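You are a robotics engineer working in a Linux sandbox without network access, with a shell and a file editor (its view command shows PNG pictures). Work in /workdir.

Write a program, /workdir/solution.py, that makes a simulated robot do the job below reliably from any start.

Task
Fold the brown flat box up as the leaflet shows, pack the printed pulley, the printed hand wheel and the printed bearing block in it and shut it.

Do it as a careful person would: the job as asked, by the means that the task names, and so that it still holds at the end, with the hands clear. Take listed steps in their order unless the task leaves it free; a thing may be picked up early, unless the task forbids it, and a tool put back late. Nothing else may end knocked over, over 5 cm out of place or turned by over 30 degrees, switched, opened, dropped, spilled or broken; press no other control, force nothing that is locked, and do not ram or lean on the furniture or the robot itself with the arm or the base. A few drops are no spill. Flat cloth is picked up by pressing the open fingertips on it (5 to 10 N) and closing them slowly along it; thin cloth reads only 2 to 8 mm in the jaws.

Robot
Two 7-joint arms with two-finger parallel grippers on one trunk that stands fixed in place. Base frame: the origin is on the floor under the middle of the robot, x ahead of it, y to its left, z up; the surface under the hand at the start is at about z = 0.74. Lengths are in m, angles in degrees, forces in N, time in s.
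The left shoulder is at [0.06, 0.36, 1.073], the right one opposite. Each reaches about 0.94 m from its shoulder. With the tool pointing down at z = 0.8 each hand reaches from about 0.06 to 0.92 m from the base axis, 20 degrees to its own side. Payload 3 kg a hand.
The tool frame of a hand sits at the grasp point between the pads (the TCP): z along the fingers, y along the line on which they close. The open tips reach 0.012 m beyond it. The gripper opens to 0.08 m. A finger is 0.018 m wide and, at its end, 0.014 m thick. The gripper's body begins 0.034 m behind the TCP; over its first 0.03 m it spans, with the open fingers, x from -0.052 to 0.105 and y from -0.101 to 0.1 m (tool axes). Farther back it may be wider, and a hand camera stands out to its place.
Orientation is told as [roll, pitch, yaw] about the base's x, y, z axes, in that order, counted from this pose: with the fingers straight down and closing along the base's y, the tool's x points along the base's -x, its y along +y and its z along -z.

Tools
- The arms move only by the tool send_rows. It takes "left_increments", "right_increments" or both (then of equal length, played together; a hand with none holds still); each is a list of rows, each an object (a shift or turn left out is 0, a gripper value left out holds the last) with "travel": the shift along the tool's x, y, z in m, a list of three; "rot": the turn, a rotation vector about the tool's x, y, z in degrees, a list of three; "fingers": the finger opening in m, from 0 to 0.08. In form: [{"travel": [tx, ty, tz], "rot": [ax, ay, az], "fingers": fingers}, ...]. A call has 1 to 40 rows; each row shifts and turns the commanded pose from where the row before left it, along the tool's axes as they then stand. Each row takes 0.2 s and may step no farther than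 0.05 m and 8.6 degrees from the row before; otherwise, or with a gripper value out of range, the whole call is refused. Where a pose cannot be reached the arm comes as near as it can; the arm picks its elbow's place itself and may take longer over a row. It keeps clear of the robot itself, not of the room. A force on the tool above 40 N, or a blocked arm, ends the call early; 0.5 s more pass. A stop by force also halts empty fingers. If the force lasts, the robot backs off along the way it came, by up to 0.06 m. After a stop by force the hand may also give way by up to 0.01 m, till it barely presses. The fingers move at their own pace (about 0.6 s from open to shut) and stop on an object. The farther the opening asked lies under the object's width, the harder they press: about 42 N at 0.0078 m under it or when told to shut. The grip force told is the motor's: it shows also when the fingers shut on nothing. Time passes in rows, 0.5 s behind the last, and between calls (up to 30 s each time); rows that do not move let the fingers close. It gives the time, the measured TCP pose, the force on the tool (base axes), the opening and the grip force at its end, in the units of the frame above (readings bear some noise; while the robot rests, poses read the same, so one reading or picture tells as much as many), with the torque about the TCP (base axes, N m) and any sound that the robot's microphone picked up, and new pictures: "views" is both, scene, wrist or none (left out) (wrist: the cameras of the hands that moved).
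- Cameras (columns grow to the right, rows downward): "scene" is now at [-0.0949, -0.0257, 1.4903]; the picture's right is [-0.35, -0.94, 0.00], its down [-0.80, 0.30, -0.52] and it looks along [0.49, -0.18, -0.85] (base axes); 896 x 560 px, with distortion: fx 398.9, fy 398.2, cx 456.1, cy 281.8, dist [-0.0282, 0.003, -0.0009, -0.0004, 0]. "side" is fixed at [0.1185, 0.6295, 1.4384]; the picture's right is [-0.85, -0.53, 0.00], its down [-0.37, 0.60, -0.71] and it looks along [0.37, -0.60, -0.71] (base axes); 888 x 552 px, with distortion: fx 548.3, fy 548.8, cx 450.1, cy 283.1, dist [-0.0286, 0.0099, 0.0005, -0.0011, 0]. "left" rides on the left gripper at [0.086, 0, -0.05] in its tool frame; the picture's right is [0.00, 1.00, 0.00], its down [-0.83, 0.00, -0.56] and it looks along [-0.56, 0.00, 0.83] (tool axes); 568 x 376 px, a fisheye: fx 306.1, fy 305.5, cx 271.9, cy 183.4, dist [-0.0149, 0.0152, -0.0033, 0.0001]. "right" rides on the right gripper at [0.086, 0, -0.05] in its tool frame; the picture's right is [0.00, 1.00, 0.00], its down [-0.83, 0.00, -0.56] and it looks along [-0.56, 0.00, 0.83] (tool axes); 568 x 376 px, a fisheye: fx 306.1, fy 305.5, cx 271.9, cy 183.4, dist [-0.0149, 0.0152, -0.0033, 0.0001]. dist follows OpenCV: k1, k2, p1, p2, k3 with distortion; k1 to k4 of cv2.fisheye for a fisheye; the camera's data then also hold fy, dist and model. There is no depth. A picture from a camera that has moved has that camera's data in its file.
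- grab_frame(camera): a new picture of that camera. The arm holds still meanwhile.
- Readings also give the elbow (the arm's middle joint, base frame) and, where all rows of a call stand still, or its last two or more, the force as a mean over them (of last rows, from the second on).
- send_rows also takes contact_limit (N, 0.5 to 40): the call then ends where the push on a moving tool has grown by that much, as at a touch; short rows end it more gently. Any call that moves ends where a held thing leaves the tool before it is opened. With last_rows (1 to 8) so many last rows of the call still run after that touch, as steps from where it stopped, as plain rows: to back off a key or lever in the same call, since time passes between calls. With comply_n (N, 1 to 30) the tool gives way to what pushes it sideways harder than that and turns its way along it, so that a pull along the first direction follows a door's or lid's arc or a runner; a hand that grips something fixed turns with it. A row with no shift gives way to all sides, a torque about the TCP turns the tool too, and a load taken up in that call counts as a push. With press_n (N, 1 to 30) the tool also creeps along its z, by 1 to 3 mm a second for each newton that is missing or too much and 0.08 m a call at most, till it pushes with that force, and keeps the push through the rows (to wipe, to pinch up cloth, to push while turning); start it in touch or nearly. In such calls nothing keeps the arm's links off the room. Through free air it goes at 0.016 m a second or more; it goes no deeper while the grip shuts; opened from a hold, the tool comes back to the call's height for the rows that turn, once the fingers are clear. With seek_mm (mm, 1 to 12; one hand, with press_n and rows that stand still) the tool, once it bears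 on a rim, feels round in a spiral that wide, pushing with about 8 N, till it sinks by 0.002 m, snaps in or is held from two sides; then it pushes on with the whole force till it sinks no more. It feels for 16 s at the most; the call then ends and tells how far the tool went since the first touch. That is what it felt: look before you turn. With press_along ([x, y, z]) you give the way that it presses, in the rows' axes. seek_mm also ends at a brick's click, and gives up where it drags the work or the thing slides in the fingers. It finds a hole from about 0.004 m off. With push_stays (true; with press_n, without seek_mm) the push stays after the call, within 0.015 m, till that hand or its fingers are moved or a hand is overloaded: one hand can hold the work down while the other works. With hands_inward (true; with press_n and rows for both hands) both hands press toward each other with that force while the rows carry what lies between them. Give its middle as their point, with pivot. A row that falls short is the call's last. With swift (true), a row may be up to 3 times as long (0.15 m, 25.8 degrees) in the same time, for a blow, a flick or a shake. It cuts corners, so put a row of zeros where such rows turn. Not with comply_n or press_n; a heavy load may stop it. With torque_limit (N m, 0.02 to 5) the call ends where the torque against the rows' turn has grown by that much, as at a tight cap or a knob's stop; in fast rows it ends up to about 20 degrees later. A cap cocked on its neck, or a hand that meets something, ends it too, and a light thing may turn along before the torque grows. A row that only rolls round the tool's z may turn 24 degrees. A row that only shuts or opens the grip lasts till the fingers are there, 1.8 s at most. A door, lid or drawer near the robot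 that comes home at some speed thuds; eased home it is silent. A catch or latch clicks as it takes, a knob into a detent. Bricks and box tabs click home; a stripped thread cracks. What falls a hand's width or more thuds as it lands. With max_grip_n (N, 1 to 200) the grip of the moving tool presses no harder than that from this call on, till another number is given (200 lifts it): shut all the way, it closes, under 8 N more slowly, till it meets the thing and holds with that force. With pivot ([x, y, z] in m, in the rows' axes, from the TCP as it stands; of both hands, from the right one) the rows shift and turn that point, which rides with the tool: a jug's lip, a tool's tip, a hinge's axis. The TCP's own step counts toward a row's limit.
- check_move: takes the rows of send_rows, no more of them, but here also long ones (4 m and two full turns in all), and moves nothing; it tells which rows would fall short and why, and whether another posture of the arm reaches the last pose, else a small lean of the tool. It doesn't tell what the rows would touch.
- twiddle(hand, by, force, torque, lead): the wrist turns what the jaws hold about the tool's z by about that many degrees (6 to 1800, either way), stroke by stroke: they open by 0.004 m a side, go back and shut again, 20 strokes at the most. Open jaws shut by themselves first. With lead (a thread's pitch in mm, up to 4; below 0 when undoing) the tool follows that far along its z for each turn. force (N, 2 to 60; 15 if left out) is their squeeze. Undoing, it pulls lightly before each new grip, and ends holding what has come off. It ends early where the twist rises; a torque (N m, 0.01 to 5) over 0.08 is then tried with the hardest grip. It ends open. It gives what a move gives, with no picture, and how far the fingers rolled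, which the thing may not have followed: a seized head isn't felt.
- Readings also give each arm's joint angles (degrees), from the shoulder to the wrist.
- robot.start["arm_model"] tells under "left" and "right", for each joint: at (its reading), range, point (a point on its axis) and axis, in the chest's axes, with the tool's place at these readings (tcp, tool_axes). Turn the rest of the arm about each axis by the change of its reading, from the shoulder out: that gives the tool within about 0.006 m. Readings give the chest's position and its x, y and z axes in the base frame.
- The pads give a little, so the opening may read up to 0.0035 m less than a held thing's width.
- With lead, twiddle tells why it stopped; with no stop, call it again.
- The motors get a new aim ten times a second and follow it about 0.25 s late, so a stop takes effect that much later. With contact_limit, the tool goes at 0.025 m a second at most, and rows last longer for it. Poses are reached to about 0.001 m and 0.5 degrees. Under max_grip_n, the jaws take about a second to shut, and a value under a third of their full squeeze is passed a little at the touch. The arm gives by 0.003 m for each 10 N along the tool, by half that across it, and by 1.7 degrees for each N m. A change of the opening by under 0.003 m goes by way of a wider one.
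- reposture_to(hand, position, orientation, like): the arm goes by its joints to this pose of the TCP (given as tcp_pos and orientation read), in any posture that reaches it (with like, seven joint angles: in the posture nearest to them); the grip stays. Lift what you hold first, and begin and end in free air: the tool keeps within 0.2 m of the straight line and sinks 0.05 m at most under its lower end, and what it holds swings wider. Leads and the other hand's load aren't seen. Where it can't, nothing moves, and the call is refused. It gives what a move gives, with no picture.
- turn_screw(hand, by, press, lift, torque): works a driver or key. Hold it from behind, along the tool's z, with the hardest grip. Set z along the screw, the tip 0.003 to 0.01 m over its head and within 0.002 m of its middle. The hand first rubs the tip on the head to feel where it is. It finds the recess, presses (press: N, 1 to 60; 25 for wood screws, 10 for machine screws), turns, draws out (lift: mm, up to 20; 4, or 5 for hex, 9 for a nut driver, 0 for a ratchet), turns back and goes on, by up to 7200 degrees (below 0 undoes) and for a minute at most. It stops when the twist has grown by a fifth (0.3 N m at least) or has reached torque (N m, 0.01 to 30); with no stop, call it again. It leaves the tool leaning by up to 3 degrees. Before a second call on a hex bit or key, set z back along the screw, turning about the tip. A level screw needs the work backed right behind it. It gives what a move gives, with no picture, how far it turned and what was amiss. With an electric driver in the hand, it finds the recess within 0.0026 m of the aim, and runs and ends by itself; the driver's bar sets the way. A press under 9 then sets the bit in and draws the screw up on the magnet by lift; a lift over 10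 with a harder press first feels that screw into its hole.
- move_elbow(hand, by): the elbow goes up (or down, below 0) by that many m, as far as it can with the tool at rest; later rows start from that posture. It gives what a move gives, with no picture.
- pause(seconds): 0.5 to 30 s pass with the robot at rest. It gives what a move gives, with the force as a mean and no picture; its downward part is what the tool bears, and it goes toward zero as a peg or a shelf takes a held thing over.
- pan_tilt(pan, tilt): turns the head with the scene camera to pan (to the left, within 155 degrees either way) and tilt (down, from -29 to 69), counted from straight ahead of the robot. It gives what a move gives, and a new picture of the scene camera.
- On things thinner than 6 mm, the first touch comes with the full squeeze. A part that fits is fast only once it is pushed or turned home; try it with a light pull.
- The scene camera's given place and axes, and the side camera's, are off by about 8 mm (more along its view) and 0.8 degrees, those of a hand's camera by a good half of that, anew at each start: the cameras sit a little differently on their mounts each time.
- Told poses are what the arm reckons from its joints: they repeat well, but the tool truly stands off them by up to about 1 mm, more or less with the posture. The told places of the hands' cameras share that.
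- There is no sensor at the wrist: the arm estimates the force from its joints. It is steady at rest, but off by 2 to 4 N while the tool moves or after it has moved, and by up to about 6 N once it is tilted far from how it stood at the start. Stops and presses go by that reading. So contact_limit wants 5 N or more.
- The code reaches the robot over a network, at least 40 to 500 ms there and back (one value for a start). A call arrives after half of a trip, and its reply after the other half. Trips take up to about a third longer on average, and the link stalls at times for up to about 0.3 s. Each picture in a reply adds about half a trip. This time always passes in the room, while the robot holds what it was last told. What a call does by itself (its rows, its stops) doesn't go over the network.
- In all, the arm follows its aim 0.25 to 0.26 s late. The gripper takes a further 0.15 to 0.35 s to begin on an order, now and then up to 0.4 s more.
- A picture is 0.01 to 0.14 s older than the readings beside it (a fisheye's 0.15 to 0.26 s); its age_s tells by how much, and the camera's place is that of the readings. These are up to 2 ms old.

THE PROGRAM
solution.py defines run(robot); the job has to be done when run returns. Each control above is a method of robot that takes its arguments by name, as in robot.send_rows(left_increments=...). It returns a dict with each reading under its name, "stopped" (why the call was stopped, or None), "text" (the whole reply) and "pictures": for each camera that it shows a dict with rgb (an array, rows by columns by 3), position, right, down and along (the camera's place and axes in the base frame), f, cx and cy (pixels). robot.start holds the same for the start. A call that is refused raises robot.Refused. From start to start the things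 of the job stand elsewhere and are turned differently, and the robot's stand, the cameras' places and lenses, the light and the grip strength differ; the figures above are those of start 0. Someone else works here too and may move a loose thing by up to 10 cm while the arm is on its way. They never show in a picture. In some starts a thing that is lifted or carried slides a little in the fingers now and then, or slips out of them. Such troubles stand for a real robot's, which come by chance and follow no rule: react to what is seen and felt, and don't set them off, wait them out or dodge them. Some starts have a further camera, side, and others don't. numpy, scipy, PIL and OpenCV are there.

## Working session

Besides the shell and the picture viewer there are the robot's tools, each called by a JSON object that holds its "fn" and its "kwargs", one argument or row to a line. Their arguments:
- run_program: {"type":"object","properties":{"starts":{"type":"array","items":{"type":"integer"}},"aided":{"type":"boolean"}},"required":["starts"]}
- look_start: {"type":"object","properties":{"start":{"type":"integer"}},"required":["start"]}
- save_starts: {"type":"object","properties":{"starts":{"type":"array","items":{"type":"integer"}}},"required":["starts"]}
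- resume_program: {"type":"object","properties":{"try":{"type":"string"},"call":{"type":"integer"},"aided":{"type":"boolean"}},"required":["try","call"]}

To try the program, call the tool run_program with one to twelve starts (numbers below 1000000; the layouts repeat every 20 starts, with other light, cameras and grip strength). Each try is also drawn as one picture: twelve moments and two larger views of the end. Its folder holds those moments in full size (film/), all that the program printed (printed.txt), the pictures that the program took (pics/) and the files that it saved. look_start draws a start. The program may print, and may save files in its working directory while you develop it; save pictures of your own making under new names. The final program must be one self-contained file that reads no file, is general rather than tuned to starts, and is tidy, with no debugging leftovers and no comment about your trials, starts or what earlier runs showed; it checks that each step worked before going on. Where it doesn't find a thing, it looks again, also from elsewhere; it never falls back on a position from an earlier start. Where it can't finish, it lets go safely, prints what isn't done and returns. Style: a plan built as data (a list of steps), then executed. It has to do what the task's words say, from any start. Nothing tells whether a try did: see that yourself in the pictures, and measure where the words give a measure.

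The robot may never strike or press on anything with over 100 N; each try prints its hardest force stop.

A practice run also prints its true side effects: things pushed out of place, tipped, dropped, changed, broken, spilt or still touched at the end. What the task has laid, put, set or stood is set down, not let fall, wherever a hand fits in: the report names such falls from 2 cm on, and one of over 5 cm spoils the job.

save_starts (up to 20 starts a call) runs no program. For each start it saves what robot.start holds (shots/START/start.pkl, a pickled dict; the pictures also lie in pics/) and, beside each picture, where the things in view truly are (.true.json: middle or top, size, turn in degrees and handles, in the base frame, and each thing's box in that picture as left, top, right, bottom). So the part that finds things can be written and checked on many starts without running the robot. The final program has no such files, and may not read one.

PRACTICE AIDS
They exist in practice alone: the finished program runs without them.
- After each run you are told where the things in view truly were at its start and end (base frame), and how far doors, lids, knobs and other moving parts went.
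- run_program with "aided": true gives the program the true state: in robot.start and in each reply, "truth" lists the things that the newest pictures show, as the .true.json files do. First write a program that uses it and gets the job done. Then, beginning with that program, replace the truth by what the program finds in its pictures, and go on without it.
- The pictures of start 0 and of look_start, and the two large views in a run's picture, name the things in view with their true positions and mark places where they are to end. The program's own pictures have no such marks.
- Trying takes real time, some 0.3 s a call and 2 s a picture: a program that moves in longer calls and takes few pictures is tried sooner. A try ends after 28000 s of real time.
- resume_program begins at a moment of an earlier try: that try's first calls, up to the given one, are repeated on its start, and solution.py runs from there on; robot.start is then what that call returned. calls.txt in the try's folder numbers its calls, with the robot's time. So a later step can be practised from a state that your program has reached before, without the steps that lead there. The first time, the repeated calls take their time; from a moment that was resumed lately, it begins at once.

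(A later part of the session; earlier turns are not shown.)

```bash
cd /workdir; cat dev/vision.py
```

```text
# ---------------------------------------------------------------- the box
# Its own frame: the origin is the middle of its floor, y points to the lid's end, x away from the robot.

CARD = 0.003
WALL = 0.0525                               # height of the creases on top of the walls
SIDE_X, SIDE_Y, SIDE_L = 0.0866, 0.0883, 0.0514
END_Y, LID_Y, ROLL_Y = 0.0916, 0.1426, 0.1495
FRONT_L = 0.107                             # front wall, wall top and inner wall in a row
WING_X, WING_L = 0.082, 0.043
FLAP_Y, FLAP_L = 0.3157, 0.0423
ACROSS, ALONG = {'near': -1, 'far': 1}, {'front': -1, 'back': 1}


def strip(half, y0, y1, half1=None):
    return [(-half, y0), (half, y0), (half1 or half, y1), (-(half1 or half), y1)]


def panel_table():
    """Name -> (parent, a point of the crease, outward direction, outline), all in the flat blank."""
    inner = [(0.0838, -ROLL_Y), (0.0812, -0.1988), (0.064, -0.1988), (0.063, -0.202), (0.031, -0.202), (0.030, -0.1988)]
    panels = {'floor': (None, None, None, strip(SIDE_X, -END_Y, END_Y)),
              'front': ('floor', (0, -END_Y), (0, -1), strip(0.0877, -END_Y, -LID_Y)),
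              'top': ('front', (0, -LID_Y), (0, -1), strip(0.084, -LID_Y, -ROLL_Y)),
              'inner': ('top', (0, -ROLL_Y), (0, -1), inner + [(-x, y) for x, y in inner[::-1]]),
              'back': ('floor', (0, END_Y), (0, 1), strip(0.0877, END_Y, LID_Y)),
              'lid': ('back', (0, LID_Y), (0, 1), strip(0.083, LID_Y, FLAP_Y)),
              'flap': ('lid', (0, FLAP_Y), (0, 1), strip(0.0776, FLAP_Y, 0.3587, 0.0656))}
    side = [(SIDE_X, -SIDE_Y), (SIDE_X + SIDE_L, -SIDE_Y), (SIDE_X + SIDE_L, SIDE_Y), (SIDE_X, SIDE_Y)]
    wing = [(WING_X, 0.148), (0.0915, 0.152), (0.101, 0.1587), (0.110, 0.169), (0.1178, 0.1817), (WING_X + WING_L, 0.199),
            (WING_X + WING_L, 0.293), (WING_X, 0.309)]
    for where, sx in ACROSS.items():
        panels[where + ' side'] = ('floor', (sx * SIDE_X, 0), (sx, 0), [(sx * x, y) for x, y in side])
        panels[where + ' wing'] = ('lid', (sx * WING_X, 0), (sx, 0), [(sx * x, y) for x, y in wing])
        for end, sy in ALONG.items():
            tip = 0.1476 - 0.0009 * sy
            ear = [(0.0895, SIDE_Y), (0.136, SIDE_Y), (0.136, 0.128), (0.126, tip), (0.0895, tip)]
            panels[f'{where} {end} ear'] = (where + ' side', (0, sy * SIDE_Y), (0, sy), [(sx * x, sy * y) for x, y in ear])
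    return panels


PANELS = panel_table()


def along_outline(outline, gap=0.004):
    """Points on the two faces of a panel along its outline."""
    corners = np.array(outline + outline[:1], float)
    flat = np.vstack([np.linspace(a, b, max(1, round(np.linalg.norm(b - a) / gap)), endpoint=False)
                      for a, b in zip(corners, corners[1:])])
    return np.stack([np.c_[flat, np.full(len(flat), z)] for z in (0, CARD)])


RIMS = {name: along_outline(panel[3]) for name, panel in PANELS.items()}


def folded(box, angles):
    """The outlines of all panels in the base frame: name -> [face, point, xyz]."""
    places, rims = {None: (Rotation.from_euler('z', box.yaw, degrees=True).as_matrix(), np.r_[box.xy, TABLE_Z])}, {}
    for name, (parent, crease, outward, _) in PANELS.items():
        R, t = places[parent]
        if angles.get(name):
            Q = Rotation.from_rotvec(np.array([outward[1], -outward[0], 0]) * angles[name], degrees=True).as_matrix()
            pivot = np.r_[crease, CARD / 2]
            R, t = R @ Q, t + R @ (pivot - Q @ pivot)
        places[name] = R, t
        rims[name] = RIMS[name] @ R.T + t
    return rims


# ---------------------------------------------------------------- pictures

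MOUNT_SPREAD = {'scene': np.r_[0.008, 0.008, 0.014, np.radians([0.8] * 3)],
                'right': np.r_[[0.005] * 3, np.radians([0.5] * 3)]}


class Picture:
    """A picture with its camera. Colours are told against the table's, which takes the light's cast out."""

    def __init__(self, camera, data, mounts, around):
        self.camera, self.data, self.mounts = camera, data, mounts
        self.shape = data['rgb'].shape[:2]
        light = np.log(cv2.GaussianBlur(data['rgb'].astype(np.float32), (0, 0), 0.6) + 4)
        self.colour = np.dstack([light[..., 0] - light[..., 2], light[..., 1] - light[..., 2], light[..., 1]])
        near = self.flatten(self.colour, Grid(np.add(around, -0.3), np.add(around, 0.3), 0.006)).reshape(-1, 3)
        near = near[np.isfinite(near[:, 0])]
        if len(near) < 200:
            raise Trouble('the table is out of view')
        table = near[near[:, 0] < np.percentile(near[:, 0], 25)]
        for _ in range(3):
            table = near[(np.abs(near - np.median(table, axis=0)) < [0.07, 0.05, 0.4]).all(axis=1)]
        self.colour -= np.median(table, axis=0)

    def project(self, points, mount=None):
        data, mount = self.data, self.mounts[self.camera] if mount is None else mount
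        seen = (points - data['position']) @ np.array([data['right'], data['down'], data['along']]).T
        x, y, z = np.moveaxis((seen - mount[:3]) @ Rotation.from_rotvec(mount[3:]).as_matrix(), -1, 0)
        k = data['dist']
        if data['model'] == 'fisheye':
            r = np.hypot(x, y) + 1e-9
            t = np.minimum(np.arctan2(r, z), 1.5)
            scale = t * np.polyval([k[3], k[2], k[1], k[0], 1], t * t) / r
            u, v = x * scale, y * scale
        else:
            a, b = x / np.maximum(z, 0.05), y / np.maximum(z, 0.05)
            r2 = np.minimum(a * a + b * b, 4)
            scale = np.polyval([k[4], k[1], k[0], 1], r2)
            u = a * scale + 2 * k[2] * a * b + k[3] * (r2 + 2 * a * a)
            v = b * scale + k[2] * (r2 + 2 * b * b) + 2 * k[3] * a * b
        return np.stack([data['f'] * u + data['cx'], data['fy'] * v + data['cy']], axis=-1)

    @staticmethod
    def sample(layer, pixels, outside=np.nan):
        pixels = pixels.astype(np.float32)
        return cv2.remap(layer, pixels[..., 0], pixels[..., 1], cv2.INTER_LINEAR, borderValue=(outside,) * 3)

    def flatten(self, layer, grid, z=0.0):
        """A layer of the picture as seen from straight above, on a level at this height."""
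        return self.sample(layer, self.project(np.dstack([grid.xy, np.full(grid.xy.shape[:2], TABLE_Z + z)])))

    def cardness(self):
        """From -1 on the table to 1 on card; 0 on what is too gaudy or too white for either."""
        warm, green, bright = np.moveaxis(self.colour, -1, 0)
        plain = (np.abs(green - 0.6 * warm) < 0.2) & (warm < 1.3) & ((warm > 0.35) | (bright < 0.4))
        return np.clip((warm - 0.36) / 0.1, -1, 1) * plain

    def card(self):
        warm, green = self.colour[..., 0], self.colour[..., 1]
        return ((np.abs(warm - 0.62) < 0.2) & (np.abs(green - 0.6 * warm) < 0.1)).astype(np.uint8)

    def bare(self):
        warm, green, bright = np.moveaxis(cv2.GaussianBlur(self.colour, (0, 0), 1), -1, 0)
        return ((np.abs(warm) < 0.075) & (np.abs(green) < 0.06) & (np.abs(bright + 0.25) < 0.7)).astype(np.float32)

    def shade(self, part):
        """The pixels that have a part's colour."""
        warm, green = self.colour[..., 0], self.colour[..., 1]
        return {'teal': (warm < -0.2) & (green > -0.05), 'red': (warm - 1.65 * green > 0.42) & (green < 0.3),
                'yellow': (green > 0.62) & (warm > 0.8)}[part.colour].astype(np.float32)

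    def cover(self, rims):
        """Where the panels hide the table."""
        mask = np.zeros(self.shape, np.uint8)
        for rim in rims.values():
            faces = np.round(self.project(rim) * 16).astype(np.int32)
            for outline in (faces[0], faces[1], faces.mean(axis=0).astype(np.int32)):
                cv2.fillPoly(mask, [outline], 1, shift=4)
        return mask.astype(np.float32)

    def edges(self, rims, search):
        """Measures the edge of the card wherever the model has one against the table.

        Gives the model's points (as indices), the outward directions, the measured places along these, and how
        many points were tried."""
        points = np.concatenate(list(rims.values()), axis=1)
        ahead = np.concatenate([np.roll(rim, -1, axis=1) for rim in rims.values()], axis=1)
        faces = self.project(points)
        tangent = self.project(ahead[0]) - faces[0]
        length = np.linalg.norm(tangent, axis=1)
        index = np.tile(np.flatnonzero(length > 0.6), 2)
        tangent = tangent[index] / length[index, None]
        normal = tangent[:, ::-1] * [1, -1] * np.repeat([1, -1], len(index) // 2)[:, None]
        face = (((faces[1] - faces[0])[index] * normal).sum(axis=1) > 0).astype(int)
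        pixel = faces[face, index]
        beyond = pixel[:, None] + normal[:, None] * np.array([1.8, 3.5, 6])[:, None]
        free = (self.sample(self.cover(rims), beyond, 1) < 0.25).all(axis=1)
        index, face, pixel, normal, tangent = (a[free] for a in (index, face, pixel, normal, tangent))
        if not len(index):
            return (face, index), normal, np.zeros(0), 0
        distance = np.linalg.norm(points[0].mean(axis=0) - self.data['position'])
        reach = max(2, round(search * self.data['f'] / distance))
        steps = np.arange(-2 * reach - 7, 2 * reach + 8) / 2
        line = pixel[:, None] + normal[:, None] * steps[:, None]
        warm = np.mean([self.sample(self.colour[..., 0], line + tangent[:, None] * s) for s in (-1, 0, 1)], axis=0)
        windows = np.lib.stride_tricks.sliding_window_view(np.clip(np.nan_to_num(warm, nan=0.3), -0.1, 0.65), 15, axis=1)
        inside, outside = windows[..., :4].mean(axis=2), windows[..., -4:].mean(axis=2)
        best = (windows[..., :7].mean(axis=2) - windows[..., -7:].mean(axis=2)).argmax(axis=1)
        rows = np.arange(len(best))
        inside, outside, window = inside[rows, best], outside[rows, best], windows[rows, best]
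        share = (window[:, 3:-3] - outside[:, None]) / np.maximum(inside - outside, 0.1)[:, None]
        offset = steps[best + 7] + (share.sum(axis=1) - 4.5) / 2
        good = (inside > 0.42) & (outside < 0.32) & (inside - outside > 0.22) & (np.abs(offset) < reach + 1)
        return (face[good], index[good]), normal[good], ((pixel * normal).sum(axis=1) + offset)[good], len(good)


class Grid:
    """Squares on the table: rows run along x, columns along y."""

    def __init__(self, low, high, size):
        self.size = size
        self.x, self.y = (np.arange(a, b, size) for a, b in zip(low, high))
        self.xy = np.stack(np.meshgrid(self.x, self.y, indexing='ij'), axis=-1)

    def read(self, layer, xy):
        """A layer's values at these places."""
        index = np.round((np.asarray(xy) - self.xy[0, 0]) / self.size).astype(int)
        return layer[tuple(np.moveaxis(np.clip(index, 0, np.array(layer.shape) - 1), -1, 0))]


def search_box(picture, near, reach, turn, angles, shapes):
    """The place and the shape with which the box covers the most card and the least table, within a reach and a turn of `near`."""
    size, half, best = 0.006, 70, (-np.inf, None, None)
    span = (half + round(reach / size)) * size
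    grid = Grid(near.xy - span, near.xy + span + size / 2, size)
    card = np.nan_to_num(picture.flatten(picture.cardness(), grid))
    eye = np.array(picture.data['position']) - (0, 0, TABLE_Z)
    for rank, shape in enumerate(shapes):
        for yaw in near.yaw + np.arange(-turn, turn + 1, 5):
            mask = np.zeros((2 * half + 1,) * 2, np.uint8)
            for rim in folded(Frame(*near.xy, yaw), {**angles, **shape}).values():
                shadow = eye[:2] + (rim[0, :, :2] - eye[:2]) * eye[2] / (eye[2] + TABLE_Z - rim[0, :, 2:])
                cv2.fillPoly(mask, [np.round((shadow - near.xy)[:, ::-1] / size + half).astype(np.int32)], 1)
            weights = 2.0 * mask - cv2.dilate(mask, np.ones((7, 7), np.uint8))
            _, score, _, (column, row) = cv2.minMaxLoc(cv2.matchTemplate(card, weights.astype(np.float32), cv2.TM_CCORR))
            if score - 0.3 * rank > best[0]:
                best = score - 0.3 * rank, Frame(*grid.xy[row + half, column + half], yaw), shape
    return best[1:]


def best_shape(pictures, box, angles, shapes):
    """Of these sets of angles, the one with which the box covers the most card and the least table; in doubt the first."""
    cards = [picture.cardness() for picture in pictures]

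    def score(rank):
        rims = folded(box, {**angles, **shapes[rank]})
        return sum((picture.cover(rims) * card).sum() for picture, card in zip(pictures, cards)) - 8 * rank

    return shapes[max(range(len(shapes)), key=score)]


def fit_box(pictures, box, angles, loose, calibrate=False, searches=(0.02, 0.012, 0.006, 0.003, 0.003)):
    """Fits the box's place and the angles in `loose` (name -> spread) to the edges of the card.

    With `calibrate` it also corrects the cameras' mounts. Gives the place, the angles and the share of the
    outline that was found where the fit has it."""
    cameras = sorted({picture.camera for picture in pictures}) if calibrate else []
    mounts = pictures[0].mounts
    values = np.concatenate([box.xy, [box.yaw], [angles.get(name, 0) for name in loose]] + [mounts[c] for c in cameras])
    prior = np.r_[values[:3 + len(loose)], np.zeros(6 * len(cameras))]
    spread = np.concatenate([[0.05, 0.05, 10], list(loose.values())] + [MOUNT_SPREAD[c] for c in cameras])

    def unpack(v):
        return Frame(*v[:3]), {**angles, **dict(zip(loose, v[3:]))}, {**mounts, **dict(zip(cameras, v[3 + len(loose):].reshape(-1, 6)))}

    def misfit(v):
        place, bent, mount = unpack(v)
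        points = np.concatenate(list(folded(place, bent).values()), axis=1)
        return np.concatenate([(picture.project(points[index], mount[picture.camera]) * normal).sum(axis=1) - edge
                               for picture, (index, normal, edge, _) in zip(pictures, found)])

    for search in searches:
        found = [picture.edges(folded(*unpack(values)[:2]), search) for picture in pictures]
        errors = misfit(values)
        slopes = np.stack([(misfit(values + 0.01 * step) - errors) / 0.01 for step in np.diag(spread)], axis=1)
        change = np.zeros(len(values))
        for scale in (4, 2, 1):
            weights = 0.3 / (1 + ((errors + slopes @ change) / (scale * (0.3 + 100 * search))) ** 2)
            change = -np.linalg.solve(slopes.T * weights @ slopes + np.eye(len(values)),
                                      slopes.T * weights @ errors + (values - prior) / spread)
        values = values + change * spread
        mounts.update(unpack(values)[2])
    share = (np.abs(misfit(values)) < 1.2).sum() / max(1, sum(f[3] for f in found))
    return *unpack(values)[:2], share


def recognise(pictures, box, angles, shapes):
    """Chooses among the shapes and fits the box, from a place that is nearly right; gives what `fit_box` gives."""
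    for searches in ((0.012, 0.006), (0.012, 0.006, 0.003, 0.003)):
        shape = best_shape(pictures, box, angles, shapes)
        loose = {**{name: 3 for name, angle in angles.items() if angle}, **dict.fromkeys(shape, 12)}
        box, bent, share = fit_box(pictures, box, {**angles, **shape}, loose, searches=searches)
    return box, bent, share


# ---------------------------------------------------------------- the table and the parts

Part = namedtuple('Part', 'colour length width place')
PARTS = {'pulley': Part('teal', 0.048, 0.048, (-0.04, 0.026)),
         'hand wheel': Part('red', 0.05, 0.05, (0.04, 0.026)),
         'bearing block': Part('yellow', 0.064, 0.036, (0.0, -0.028))}
PART_H = 0.02
CIRCLE = np.array([(cosd(a), sind(a)) for a in range(0, 360, 30)])
ROOM = Grid((-0.05, -0.7), (1.15, 0.9), 0.004)


def patches(mask):
    """The convex outlines of the patches in a mask."""
    mask = cv2.morphologyEx((mask > 0.5).astype(np.uint8), cv2.MORPH_CLOSE, np.ones((3, 3), np.uint8))
    return [cv2.convexHull(c) for c in cv2.findContours(mask, cv2.RETR_EXTERNAL, cv2.CHAIN_APPROX_SIMPLE)[0]]


def find_part(picture, part, grid, where=None):
    """A part's place, with x along its length: its outline is what its colour covers both at its foot and at its top."""
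    shade, levels = picture.shade(part), []
    for z in (0.002, PART_H):
        level = np.zeros(grid.xy.shape[:2], np.uint8)
        for outline in patches(picture.flatten(shade, grid, z)):
            cv2.fillConvexPoly(level, outline, 1)
        levels.append(level)
    best, found = 0.8, None
    for outline in patches(levels[0] & levels[1]):
        corners = cv2.boxPoints(cv2.minAreaRect(outline))[:, ::-1] * grid.size + grid.xy[0, 0]
        short, long = sorted((corners[1] - corners[0], corners[2] - corners[1]), key=np.linalg.norm)
        sizes = np.linalg.norm([long, short], axis=1) + grid.size
        misfit, middle = np.abs(np.log(sizes / (part.length, part.width))).max(), corners.mean(axis=0)
        if misfit < best and (where is None or ROOM.read(where, middle)):
            best, found = misfit, Frame(*middle, np.degrees(np.arctan2(long[1], long[0])))
    return found


class Table:
    """What the scene camera shows: the parts, and the table top as far as nothing but they and the box lie on it."""

    def __init__(self, scene, box, angles):
        hidden = cv2.dilate(scene.cover(folded(box, angles)), np.ones((9, 9), np.uint8))
        top = (scene.flatten(np.maximum(scene.bare(), hidden), ROOM) > 0.5).astype(np.uint8)
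        labels = cv2.connectedComponents(cv2.morphologyEx(top, cv2.MORPH_OPEN, np.ones((3, 3), np.uint8)))[1]
        top = (labels == ROOM.read(labels, box.xy)).astype(np.uint8)
        near = cv2.dilate(top, np.ones((19, 19), np.uint8))
        places = {name: find_part(scene, part, ROOM, near) for name, part in PARTS.items()}
        self.parts = {name: place for name, place in places.items() if place}
        for name in self.parts:
            blot = cv2.dilate(scene.shade(PARTS[name]), np.ones((11, 11), np.uint8))
            top |= (scene.flatten(blot, ROOM) > 0.5) & (np.linalg.norm(ROOM.xy - self.parts[name].xy, axis=2) < 0.07)
        self.top = cv2.morphologyEx(top, cv2.MORPH_CLOSE, np.ones((5, 5), np.uint8))

    def gap(self, points, name):
        """How near these points come to a part; below 0 they reach into it."""
        part, local = PARTS[name], self.parts[name].local(points)
        if part.length == part.width:
            return np.linalg.norm(local, axis=-1).min() - part.width / 2
        return (np.abs(local) - (part.length / 2, part.width / 2)).max(axis=-1).min()

    def room(self, points, but):
        """How near these points come to any part but one."""
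        return min([self.gap(points, name) for name in self.parts if name != but] + [1.0])


def outline_of(part):
    return (CIRCLE if part.length == part.width else np.clip(2 * CIRCLE, -1, 1)) * (part.length / 2, part.width / 2)
```

View /workdir/start0/pics/000_scene.png

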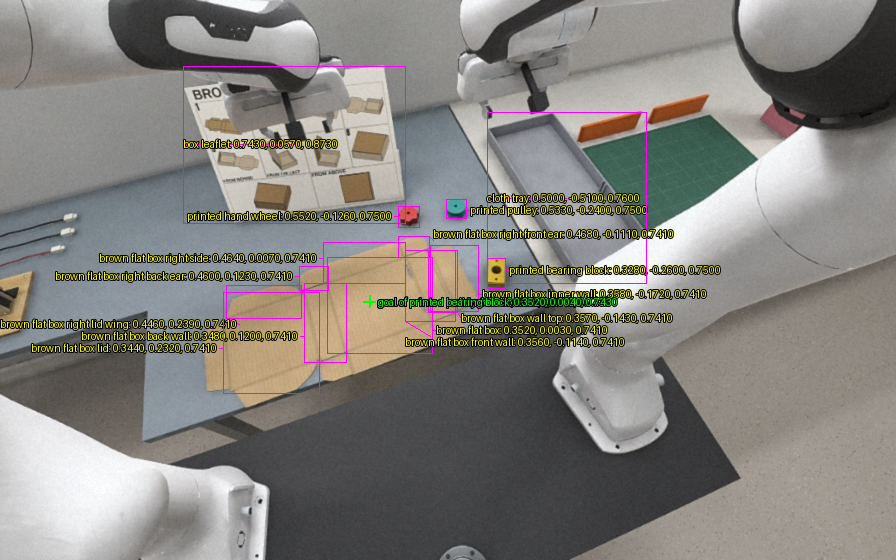

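```bash
cd /workdir; ls pics | head -30; ls runs | tail -40; ls runs/001*/pics | head -20; ls /tmp/*.png | head -50; cat dev/build.sh; cat dev/dbg.py; cat dev/show.sh
```

```text
056_start93
056_start94
056_start96
056_start99
057_start100
057_start101
057_start102
057_start104
057_start105
057_start106
057_start109
057_start111
057_start112
057_start113
057_start116
057_start117
058_start200
058_start203
058_start204
058_start207
058_start208
058_start209
058_start210
058_start211
058_start214
058_start215
058_start218
058_start219
059_start220
059_start221
059_start222
059_start223
059_start225
059_start226
059_start227
059_start232
059_start233
059_start236
059_start237
059_start240
/tmp/a.png
/tmp/l0.png
/tmp/l1.png
/tmp/l2.png
/tmp/l3.png
/tmp/l4.png
/tmp/l5.png
/tmp/l6.png
/tmp/leaf.png
/tmp/m.png
/tmp/o0.png
/tmp/o1.png
/tmp/o2.png
#!/bin/bash
# build.sh final | build.sh dev [UNTIL [RUN:CALL ...]] : dev = with logging; RUN:CALL = moments that may be resumed (RUN like 049_start22)
cd /workdir
if [ "$1" = final ]; then cat dev/core.py dev/vision.py dev/steps.py dev/plan.py > solution.py; python3 -m py_compile solution.py; exit; fi
shift
python3 - "$@" > /tmp/head.py <<'P'
import sys,json,glob,os,re
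print()
if sys.argv[1:] and sys.argv[1]: print('UNTIL=%s'%sys.argv[1])
if os.environ.get('TRIES'): print('ATTEMPTS=%s'%os.environ['TRIES'])
S=[]
for a in sys.argv[2:]:
    run,call=a.split(':'); call=int(call); d=glob.glob('runs/%s*'%run)[0]
    st=[j for j in map(json.loads,open(d+'/state.jsonl')) if j['call']<=call][-1]
    m=re.search(r'^-- %d \w+ \n(.*?)(?=^-- |\Z)'%call,open(d+'/text.txt').read(),re.S|re.M); c=m and re.search(r'clock: ([\d.]+)',m.group(1))
    k=call
    while not c:
        k-=1; c=re.search(r'^-- %d \w+ \nclock: ([\d.]+)'%k,open(d+'/text.txt').read(),re.M)
    S.append((float(c.group(1)),call,st))
print('STATES=%r'%S)
P
cat dev/core.py dev/vision.py dev/steps.py dev/plan.py /tmp/head.py dev/dbg.py $EXTRA > solution.py; python3 -m py_compile solution.py

# ---- development add-on
import pickle, json, sys
LOG=open('log.txt','a'); ST=open('state.jsonl','a'); TXT=open('text.txt','a')
def log(*a): print(*a,file=LOG,flush=True)
def f4(v): return '['+' '.join('%.1f'%(x*1000) for x in v)+']'
def f1(v): return '['+' '.join('%.0f'%x for x in v)+']'
SHORT={'right side':'Rs','left side':'Ls','right back ear':'Rbe','left back ear':'Lbe','right front ear':'Rfe','left front ear':'Lfe','front wall':'fw','wall top':'top','inner wall':'in','back wall':'bw','lid':'lid','lid flap':'flap','right lid wing':'Rw','left lid wing':'Lw'}
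MINE={'far side':'Rs','near side':'Ls','far back ear':'Rbe','near back ear':'Lbe','far front ear':'Rfe','near front ear':'Lfe','front':'fw','top':'top','inner':'in','back':'bw','lid':'lid','flap':'flap','far wing':'Rw','near wing':'Lw'}
class Truth:
    def __init__(s): s.ang={}; s.things={}; s.shown={}; s.n=0; s.calls=0; s.job=None; s.part=None; s.pics=[]; s.share=0
    def take(s,r):
        for t in r.get('truth') or []:
            n=t['name']; s.things[n]=t
            if n.startswith('brown flat box ') and 'now' in t: s.ang[SHORT[n[15:]]]=t['now']
    def news(s,fr):
        A=dict(s.ang)
        if 'brown flat box' in s.things:
            b=s.things['brown flat box']; A['box']='%s y%.0f t%s'%(f1(np.r_[fr.local(b['centre'][:2]),b['centre'][2]-.741]*1000),b['yaw']-fr.yaw,b['tilt'])
        if s.part in s.things: t=s.things[s.part]; A['part']='%s t%s'%(f1(np.r_[fr.local(t['centre'][:2]),t['centre'][2]-.74]*1000),t['tilt'])
        out=[]
        for k,v in sorted(A.items()):
            o=s.shown.get(k,0.0)
            if (v!=o) if isinstance(v,str) else abs(v-o)>0.7: out.append('%s=%s'%(k,v if isinstance(v,str) else '%.0f'%v)); s.shown[k]=v
        return ' '.join(out)
T=Truth()
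class Spy:
    def __init__(s,r):
        global STATE
        s._r=r; s.start=r.start; s.Refused=r.Refused; T.take(r.start)
        if r.start['clock']>1: _,T.calls,STATE=min(STATES,key=lambda x:abs(x[0]-r.start['clock'])); log('resumed',T.calls,r.start['clock'])
    def __getattr__(s,k):
        f=getattr(s._r,k)
        def g(**kw):
            r=f(**kw); T.calls+=1; T.take(r); print('--',T.calls,k,'\n'+r['text'],file=TXT,flush=True)
            return r
        return g
def report(arms,fr,hands,tag=''):
    known=('clock','left_','right_','chest','head','left joints','right joints','stops so far','the force on the tool changed by as much')
    extra=[l[:130] for l in arms.last['text'].split('\n') if l and not l.startswith(known)]
    s=''
    for h in hands:
        m=fr.into(arms.measured(h)); e=m-fr.into(arms.aim[h]); F=arms.force(h); F=np.r_[F[:2]@turn2(fr.yaw),F[2]]
        s+=' %s%s e%s F%s'%(h[0].upper(),f4(m[:3]),f4(e[:3]),f1(F))+(' w%.1f'%(m[6]*1000) if m[6]>0.001 else '')+('/%.0f'%arms.last[h+'_grasp_force'] if m[6]>.001 and arms.last[h+'_grasp_force']>4 else '')+(' rot%s'%f1(e[3:6]) if abs(e[3:6]).max()>1.5 else '')
    log('  c%d t%.0f'%(T.calls,arms.last['clock']),tag+s,'STOP' if arms.last['stopped'] else '',*extra,'|',T.news(fr))
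_move=Arms.move
def move(self,ways,*a,**k):
    r=_move(self,ways,*a,**k); f=sys._getframe(1)
    while f.f_code.co_name in('go','approach','lower'): f=f.f_back
    report(self,T.job.box,ways,f.f_code.co_name); return r
Arms.move=move
_pause=Arms.pause
def pause(self,seconds):
    _pause(self,seconds)
    if seconds>1: report(self,T.job.box,[],'pause')
Arms.pause=pause
_picture=Eyes.picture
def picture(self,camera):
    p=_picture(self,camera); name='v%03d_%s'%(T.calls,camera); T.pics.append(name)
    cv2.imwrite(name+'.png',p.data['rgb'][...,::-1])
    pickle.dump(({k:v for k,v in p.data.items() if k!='rgb'},T.things,T.ang,{k:v.copy() for k,v in self.mounts.items()},[*self.box.xy,self.box.yaw],self.angles),open(name+'.pkl','wb')); return p
Eyes.picture=picture
_fit=fit_box
def fit_box(*a,**k):
    r=_fit(*a,**k); T.share=r[2]; return r
def state(job,number):
    print(json.dumps(dict(call=T.calls,number=number,box=[*job.box.xy,job.box.yaw],angles=job.angles,mounts={k:v.tolist() for k,v in job.mounts.items()},aim={k:v.tolist() for k,v in job.arms.aim.items()},clicks=job.arms.clicks,curled=job.curled,stage=job.stage,goals=[[*g.xy,g.yaw] for g in job.goals],head=job.head)),file=ST,flush=True)
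_attempt=attempt
def attempt(job,step,*tasks):
    task=tasks[-1]
    if task is step.action: state(job,ALL.index(step)); log('>c%d t%.0f'%(T.calls,job.arms.last['clock']),step.name,'J1',f1([job.arms.joints(h)[0] for h in HANDS])); T.pics=[]
    T.part='printed '+task[1] if 'pack' in step.name else None
    r=_attempt(job,step,*tasks)
    if task is step.check:
        b=T.things.get('brown flat box'); o='(%.3f %.3f %.0f)'%(*job.box.xy,job.box.yaw)
        if b: o+=' err%s %.1f'%(f1(job.box.local(b['centre'][:2])*1000),b['yaw']-job.box.yaw)
        focus=[MINE[k] for k in task[1:2] if k in MINE]
        o+=' '+' '.join('%s=%.0f/%.0f'%(MINE[k],v,T.ang.get(MINE[k],-99)) for k,v in job.angles.items() if MINE[k] in focus or abs(v-T.ang.get(MINE[k],v))>5 or not b)
        if 'pack' in step.name:
            t=T.things.get('printed '+task[1]); p=job.table.parts.get(task[1]); o+=' part %s true %s'%(p and f1(job.box.local(p.xy)*1000),t and f1(np.r_[job.box.local(t['centre'][:2]),t['centre'][2]-.74]*1000))
        log('<','ok' if r else 'FAIL',step.name,'sh%.2f'%T.share,o)
    return r
_print=print
def print(*a,**k):
    if 'file' not in k: log('!',*a)
    _print(*a,**k)
_init=Job.__init__
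def init(self,robot):
    _init(self,robot); T.job=self
    if 'STATE' in globals():
        self.box=Frame(*STATE['box']); self.angles=STATE['angles']; self.mounts.update({k:np.array(v) for k,v in STATE['mounts'].items()})
        self.arms.clicks=STATE['clicks']; self.curled=STATE.get('curled',STATE['angles'].get('inner',0)>20)
        self.stage=STATE.get('stage'); self.goals=[Frame(*g) for g in STATE.get('goals',[])]; self.head=tuple(STATE.get('head') or HEAD_AIMS[0])
        if STATE['call']!=T.calls: return
        self.arms.aim={k:np.array(v) for k,v in STATE['aim'].items()}
        self.scene=self.picture('scene'); self.table=Table(self.scene,self.box,self.angles)
Job.__init__=init
ALL=list(PLAN); _run=run
def run(robot):
    robot=Spy(robot); PLAN[:]=ALL[(lambda S:S.get('number',0)+(S.get('number',0)>3 and 'stage' not in S))(globals().get('STATE',{})):globals().get('UNTIL',99)]
    _run(robot)
#!/bin/bash
# show.sh RUN[_startN]... : step summary (F=1: only failures) ; show.sh -v RUN[_startN] FROM TO : all moves between two calls
cd /workdir
if [ "$1" = -v ]; then awk -v a=$3 -v b=$4 '/^ *>?c[0-9]+/{n=$1; gsub(/[^0-9]/,"",n)} n+0>=a&&n+0<=b' runs/$2*/log.txt | sed 's/^  //; s/ t[0-9]* / /; s/stopped in row.*its limit at//; s/(the readings are[^|]*//' | cut -c1-${W:-200}; exit; fi
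for r in "$@"; do for d in runs/${r}*; do echo "== $d"; awk '/^>/{c=$1; next} /^</{$1=c; print; next} /^!/{print; next} /heard: [^c]/{print}' $d/log.txt | sed 's/fold the //; s/ sh\([01]\)/ \1/; s/a move was cut short: stopped in//; s/the force on the tool passed its limit//' | { [ -n "$F" ] && grep -v " ok " || cat; } | cut -c1-${W:-150}; grep -A12 Traceback $d/printed.txt | tail -6; done; donels: cannot access 'runs/001*/pics': No such file or directory
```

View /tmp/leaf.png

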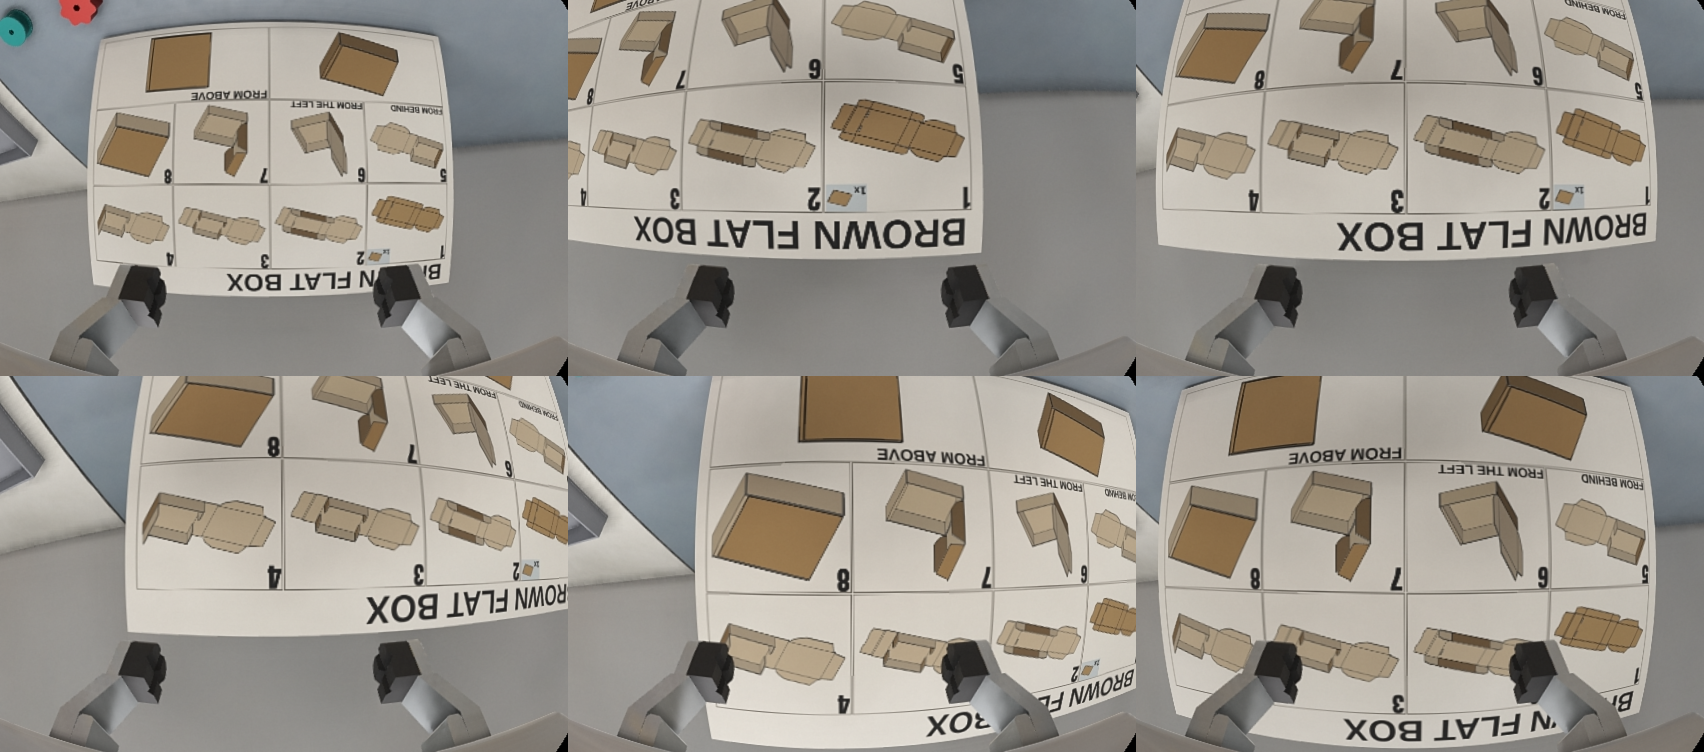

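```bash
cd /workdir; cat runs/059_start220/printed.txt; ls runs/059_start220; nproc; free -g; dev/show.sh 057_start101; cat dev/dry.py; cat dev/t_all.py
```

```text
The box is folded, packed and shut.
calls.txt
film
film.png
pics
printed.txt
solution.py
2
               total        used        free      shared  buff/cache   available
Mem:               3           0           3           0           0           3
Swap:              0           0           0
== runs/057_start101
>c0 ok find the flat box 0.90 (0.523 0.082 33) err[1 -1] -0.9
>c17 ok near side up 0.94 (0.525 0.084 36) err[2 -1] 0.1 Ls=84/83
>c60 ok make room for the far side 0.95 (0.459 0.120 1) err[1 -0] -0.5
>c75 ok far side up 0.94 (0.451 0.121 6) err[1 -0] -0.3 Rs=84/82
>c122 ok make room for the ears 0.94 (0.451 0.121 6) err[1 -0] -0.3
>c128 ok near front ear in 0.95 (0.449 0.121 6) err[2 -0] -0.4 Lfe=91/89
>c149 ok far front ear in 0.95 (0.448 0.121 6) err[2 -0] -0.2 Rfe=90/88
>c171 ok near back ear in 0.92 (0.447 0.121 6) err[1 -1] -0.2 Lbe=90/88
>c191 ok far back ear in 0.92 (0.446 0.120 6) err[1 -0] -0.3 Rbe=90/89
>c212 ok raise the front wall 0.94 (0.445 0.120 6) err[2 -1] -0.5
>c239 ok roll the front wall over and lock it 0.94 (0.446 0.121 7) err[1 0] -0.8 top=81/89
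>c279 ok pack the pulley 0.94 (0.446 0.120 7) err[1 1] -0.7 top=81/89 part [-40 27] true [-38 27 13]
>c297 ok pack the hand wheel 0.94 (0.446 0.120 7) err[1 1] -0.7 top=81/89 part [42 30] true [40 27 13]
>c315 ok pack the bearing block 0.95 (0.446 0.120 7) err[1 1] -0.7 top=80/89 part [-4 -29] true [-3 -30 13]
>c333 ok make room for the wings 0.94 (0.467 -0.068 1) err[1 -1] 0.0 top=79/89
>c349 ok far wing in 0.92 (0.476 -0.068 4) err[0 -0] -0.6 top=79/89 Rw=94/93
>c381 ok near wing in 0.88 (0.492 -0.068 7) err[1 -0] -0.2 top=79/89 Lw=104/92
>c423 ok make room for the lid 0.84 (0.470 -0.070 0) err[1 -0] -0.1 top=78/89 Lw=109/92
>c439 ok flap in 0.95 (0.470 -0.070 0) err[-0 -0] -0.2 top=78/89 Lw=109/92 flap=66/65
>c471 ok raise the back wall and shut the lid 0.93 (0.471 -0.074 -0) err[0 -2] 0.1 top=77/89 Lw=109/92 lid=88/94
! The box is folded, packed and shut.
"""dry-run helpers: exec this file. job(x,y,yaw,start) -> (fake, job) with touch and vision stubbed"""
import sys,os; sys.path.insert(0,'/workdir/dev'); os.chdir('/tmp')
from fake import Fake
exec(''.join(open('/workdir/dev/'+f).read() for f in('core.py','vision.py','steps.py','plan.py')))
class DryJob(Job):
    def pin(s,hand,spot,drag=(0,0),newtons=26,level=CARD,hover=0): s.go(**{hand:[changed(spot,z=level+.5*corner_drop(spot))]})
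    def feel_floor(s,hand,panel): s.go(**{hand:[panel.finger(panel.length-.012,.003)]}); return .0005
    def feel_rim(s,hand,panel,floor): s.go(**{hand:[panel.finger(panel.length+.005,.01),panel.finger(panel.length,floor)]}); return panel.length
    def bears(s,*a): return True
    def picture(s,camera): return None
    def expect_unmoved(s): pass
    def repack(s): pass
    def look(s,*a,**k): s.rest(*HANDS)
    def felt(s,h): return np.array([0,0,20.])
    def carry(s,name,spot,level):
        global find_part
        W,F=s.arms.width,find_part; pl=s.table.parts[name]; s.arms.width=lambda h:PARTS[name].width; find_part=lambda *a:pl
        Job.carry(s,name,spot,level); s.arms.width=W; find_part=F; s.table.parts[name]=Frame(*s.box.point(spot),s.box.yaw)
        if not level: s.notes=getattr(s,'notes',[])+['%s %s>%s'%(name[:6],pl.xy.round(2),s.box.point(spot).round(2))]
    def grip_card(s,hand,grip,t=0): s.go(**{hand:[grip]})
    def go(s,step=.04,turn=8.,options=None,**w):
        r=Job.go(s,max(step,.015),max(turn,5),options,**w)
        if TRACE: f=s.robot; mc=f.minc; print('%-16s'%(sys._getframe(1).f_code.co_name+':%d'%sys._getframe(1).f_lineno),f.summary(),mc[1:3],*[h[0]+str(s.arms.joints(h).round().astype(int)) for h in w])
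        return r
TRACE=False
def job(x,y,yaw=0,n=2,leaflet=False):
    f=Fake(n)
    if not leaflet: f.things.pop('box leaflet',None)
    j=DryJob(f); j.box=Frame(x,y,yaw); j.angles={'flap':64,'top':0}
    for h in HANDS: j.arms.reposture(h,REST[h],POSTURE[h]); j.arms.aim[h]=REST[h].copy(); f.f[h]=0
    f.reset(); return f,j
def test(x,y,cmds,yaw=0,n=2,leaflet=False):
    o=[]
    for c in cmds:
        f,j=job(x,y,yaw,n,leaflet); j.angles={'near side':81,'far side':81}
        if 'shut' in c: j.angles['flap']=64
        if 'side' in c: j.angles={}
        if 'front()' in c: w=j.arms.width; j.arms.width=lambda h:.009 if abs(j.at(h)[2]-.012)<1e-4 else w(h)
        exec(c,globals(),{'j':j}); j.rest(*HANDS); o.append(f.summary())
    return '|'.join(o)
exec(open('/workdir/dev/dry.py').read())
from shots import *
if len(sys.argv)>2:
    from fake import nominal,ARM
    for h,sw in zip(HANDS,eval(sys.argv[2])):
        if isinstance(sw,tuple): k=POSTURE[h][0]+POSTURE[h][2]; POSTURE[h][0]=sw[0]; POSTURE[h][2]=k-sw[0]
        else:
            q=np.array(POSTURE[h],float)
            if sw: q[0]-=AWAY[h]*80*np.sign(sw); q[2]+=AWAY[h]*80*np.sign(sw); q[1]=abs(sw)
            R=axes_of(REST[h]); POSTURE[h]=ARM[h].ik(q,REST[h][:3]-.012*R[:,2],R,200)[0].round().tolist()
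        print(h,POSTURE[h],ARM[h].fk(POSTURE[h])[2][3].round(3))
def short(f):
    o=''
    if f.minc[0]<.012: o+=' c%.0f'%(f.minc[0]*1000)
    if f.minf<.02: o+=' f%.0f'%(f.minf*1000)
    if f.short>.0015: o+=' s%.0f'%(f.short*1000)
    if f.lim<3: o+=' j%.0f'%f.lim
    if f.leaf<.015: o+=' L%.0f'%(f.leaf*1000)
    f.reset(); return o
if os.environ.get('HIGH'):
    for k in('side','ears'): STAGES[k]=STAGES[k]._replace(high=(.5,float(os.environ['HIGH'])))
for n in eval(sys.argv[1]):
    T=things(n); s=start(n); b=T['brown flat box']; f=Fake(n); j=DryJob(f); M={'scene':np.zeros(6)}
    p=Picture('scene',s['pictures']['scene'],M,(.5,.1))
    bx=fit_box([p],search_box(p,Frame(.55,.1,0),.5,180,{},[{}])[0],{}, {},True,(.03,.02,.012,.006,.003))[0]
    j.table=Table(p,bx,{}); j.box=Frame(*b['centre'][:2],b['yaw']); out=[]
    if 'box leaflet' not in T: pass
    def do(name,fn,at=None):
        for h in HANDS: j.arms.reposture(h,REST[h],POSTURE[h]); j.arms.aim[h]=REST[h].copy()
        fn(); j.rest(*HANDS); o=short(f)
        if at is not None: j.view(j.box.point((0,at))); j.rest('right'); v=short(f); o+=(' view:'+v if v else '')
        if o: out.append(name+':'+o)
    for h in HANDS: j.arms.reposture(h,REST[h],POSTURE[h]); j.arms.aim[h]=REST[h].copy()
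    f.reset()
    def survey():
        j.rest(*HANDS); [j.view(j.box.point((0,.04)),y) for y in (180,90,0)]
    do('survey',survey); do('near',lambda:j.fold_side('near'),0); j.angles['near side']=81
    do('slide',lambda:j.slide('side'),0); P=[j.box.xy.round(2)]
    do('far',lambda:j.fold_side('far')); j.angles['far side']=81
    j.box=Frame(*(j.box.xy-(.01,0)),5); do('slideE',lambda:j.slide('ears'),0); P.append(j.box.xy.round(2))
    for e in ALONG:
        for w in ACROSS: do(w+e,lambda:j.fold_ear(w,e),.12*ALONG[e])
    W=j.arms.width; j.arms.width=lambda h:.009
    do('raise',j.raise_front,-.12); j.angles.update(front=42,top=0); do('roll',j.roll_front); j.angles['near side']=89
    for k,part in PARTS.items():
        do(k,lambda:j.pack(k))
    j.arms.width=W
    do('slide2',lambda:j.slide('wings')); P.append(j.box.xy.round(2)); j.table.parts={}
    do('fwing',j.fold_far_wing,.22); do('nwing',j.fold_near_wing,.22)
    do('slide3',lambda:j.slide('lid')); P.append(j.box.xy.round(2))
    do('flap',j.fold_flap,.34); j.angles['flap']=64; do('shut',j.shut); j.angles.update(back=53,lid=55); do('reshut',j.shut)
    print(n,*P,' | '.join(out),*getattr(j,'notes',[]),flush=True)
```

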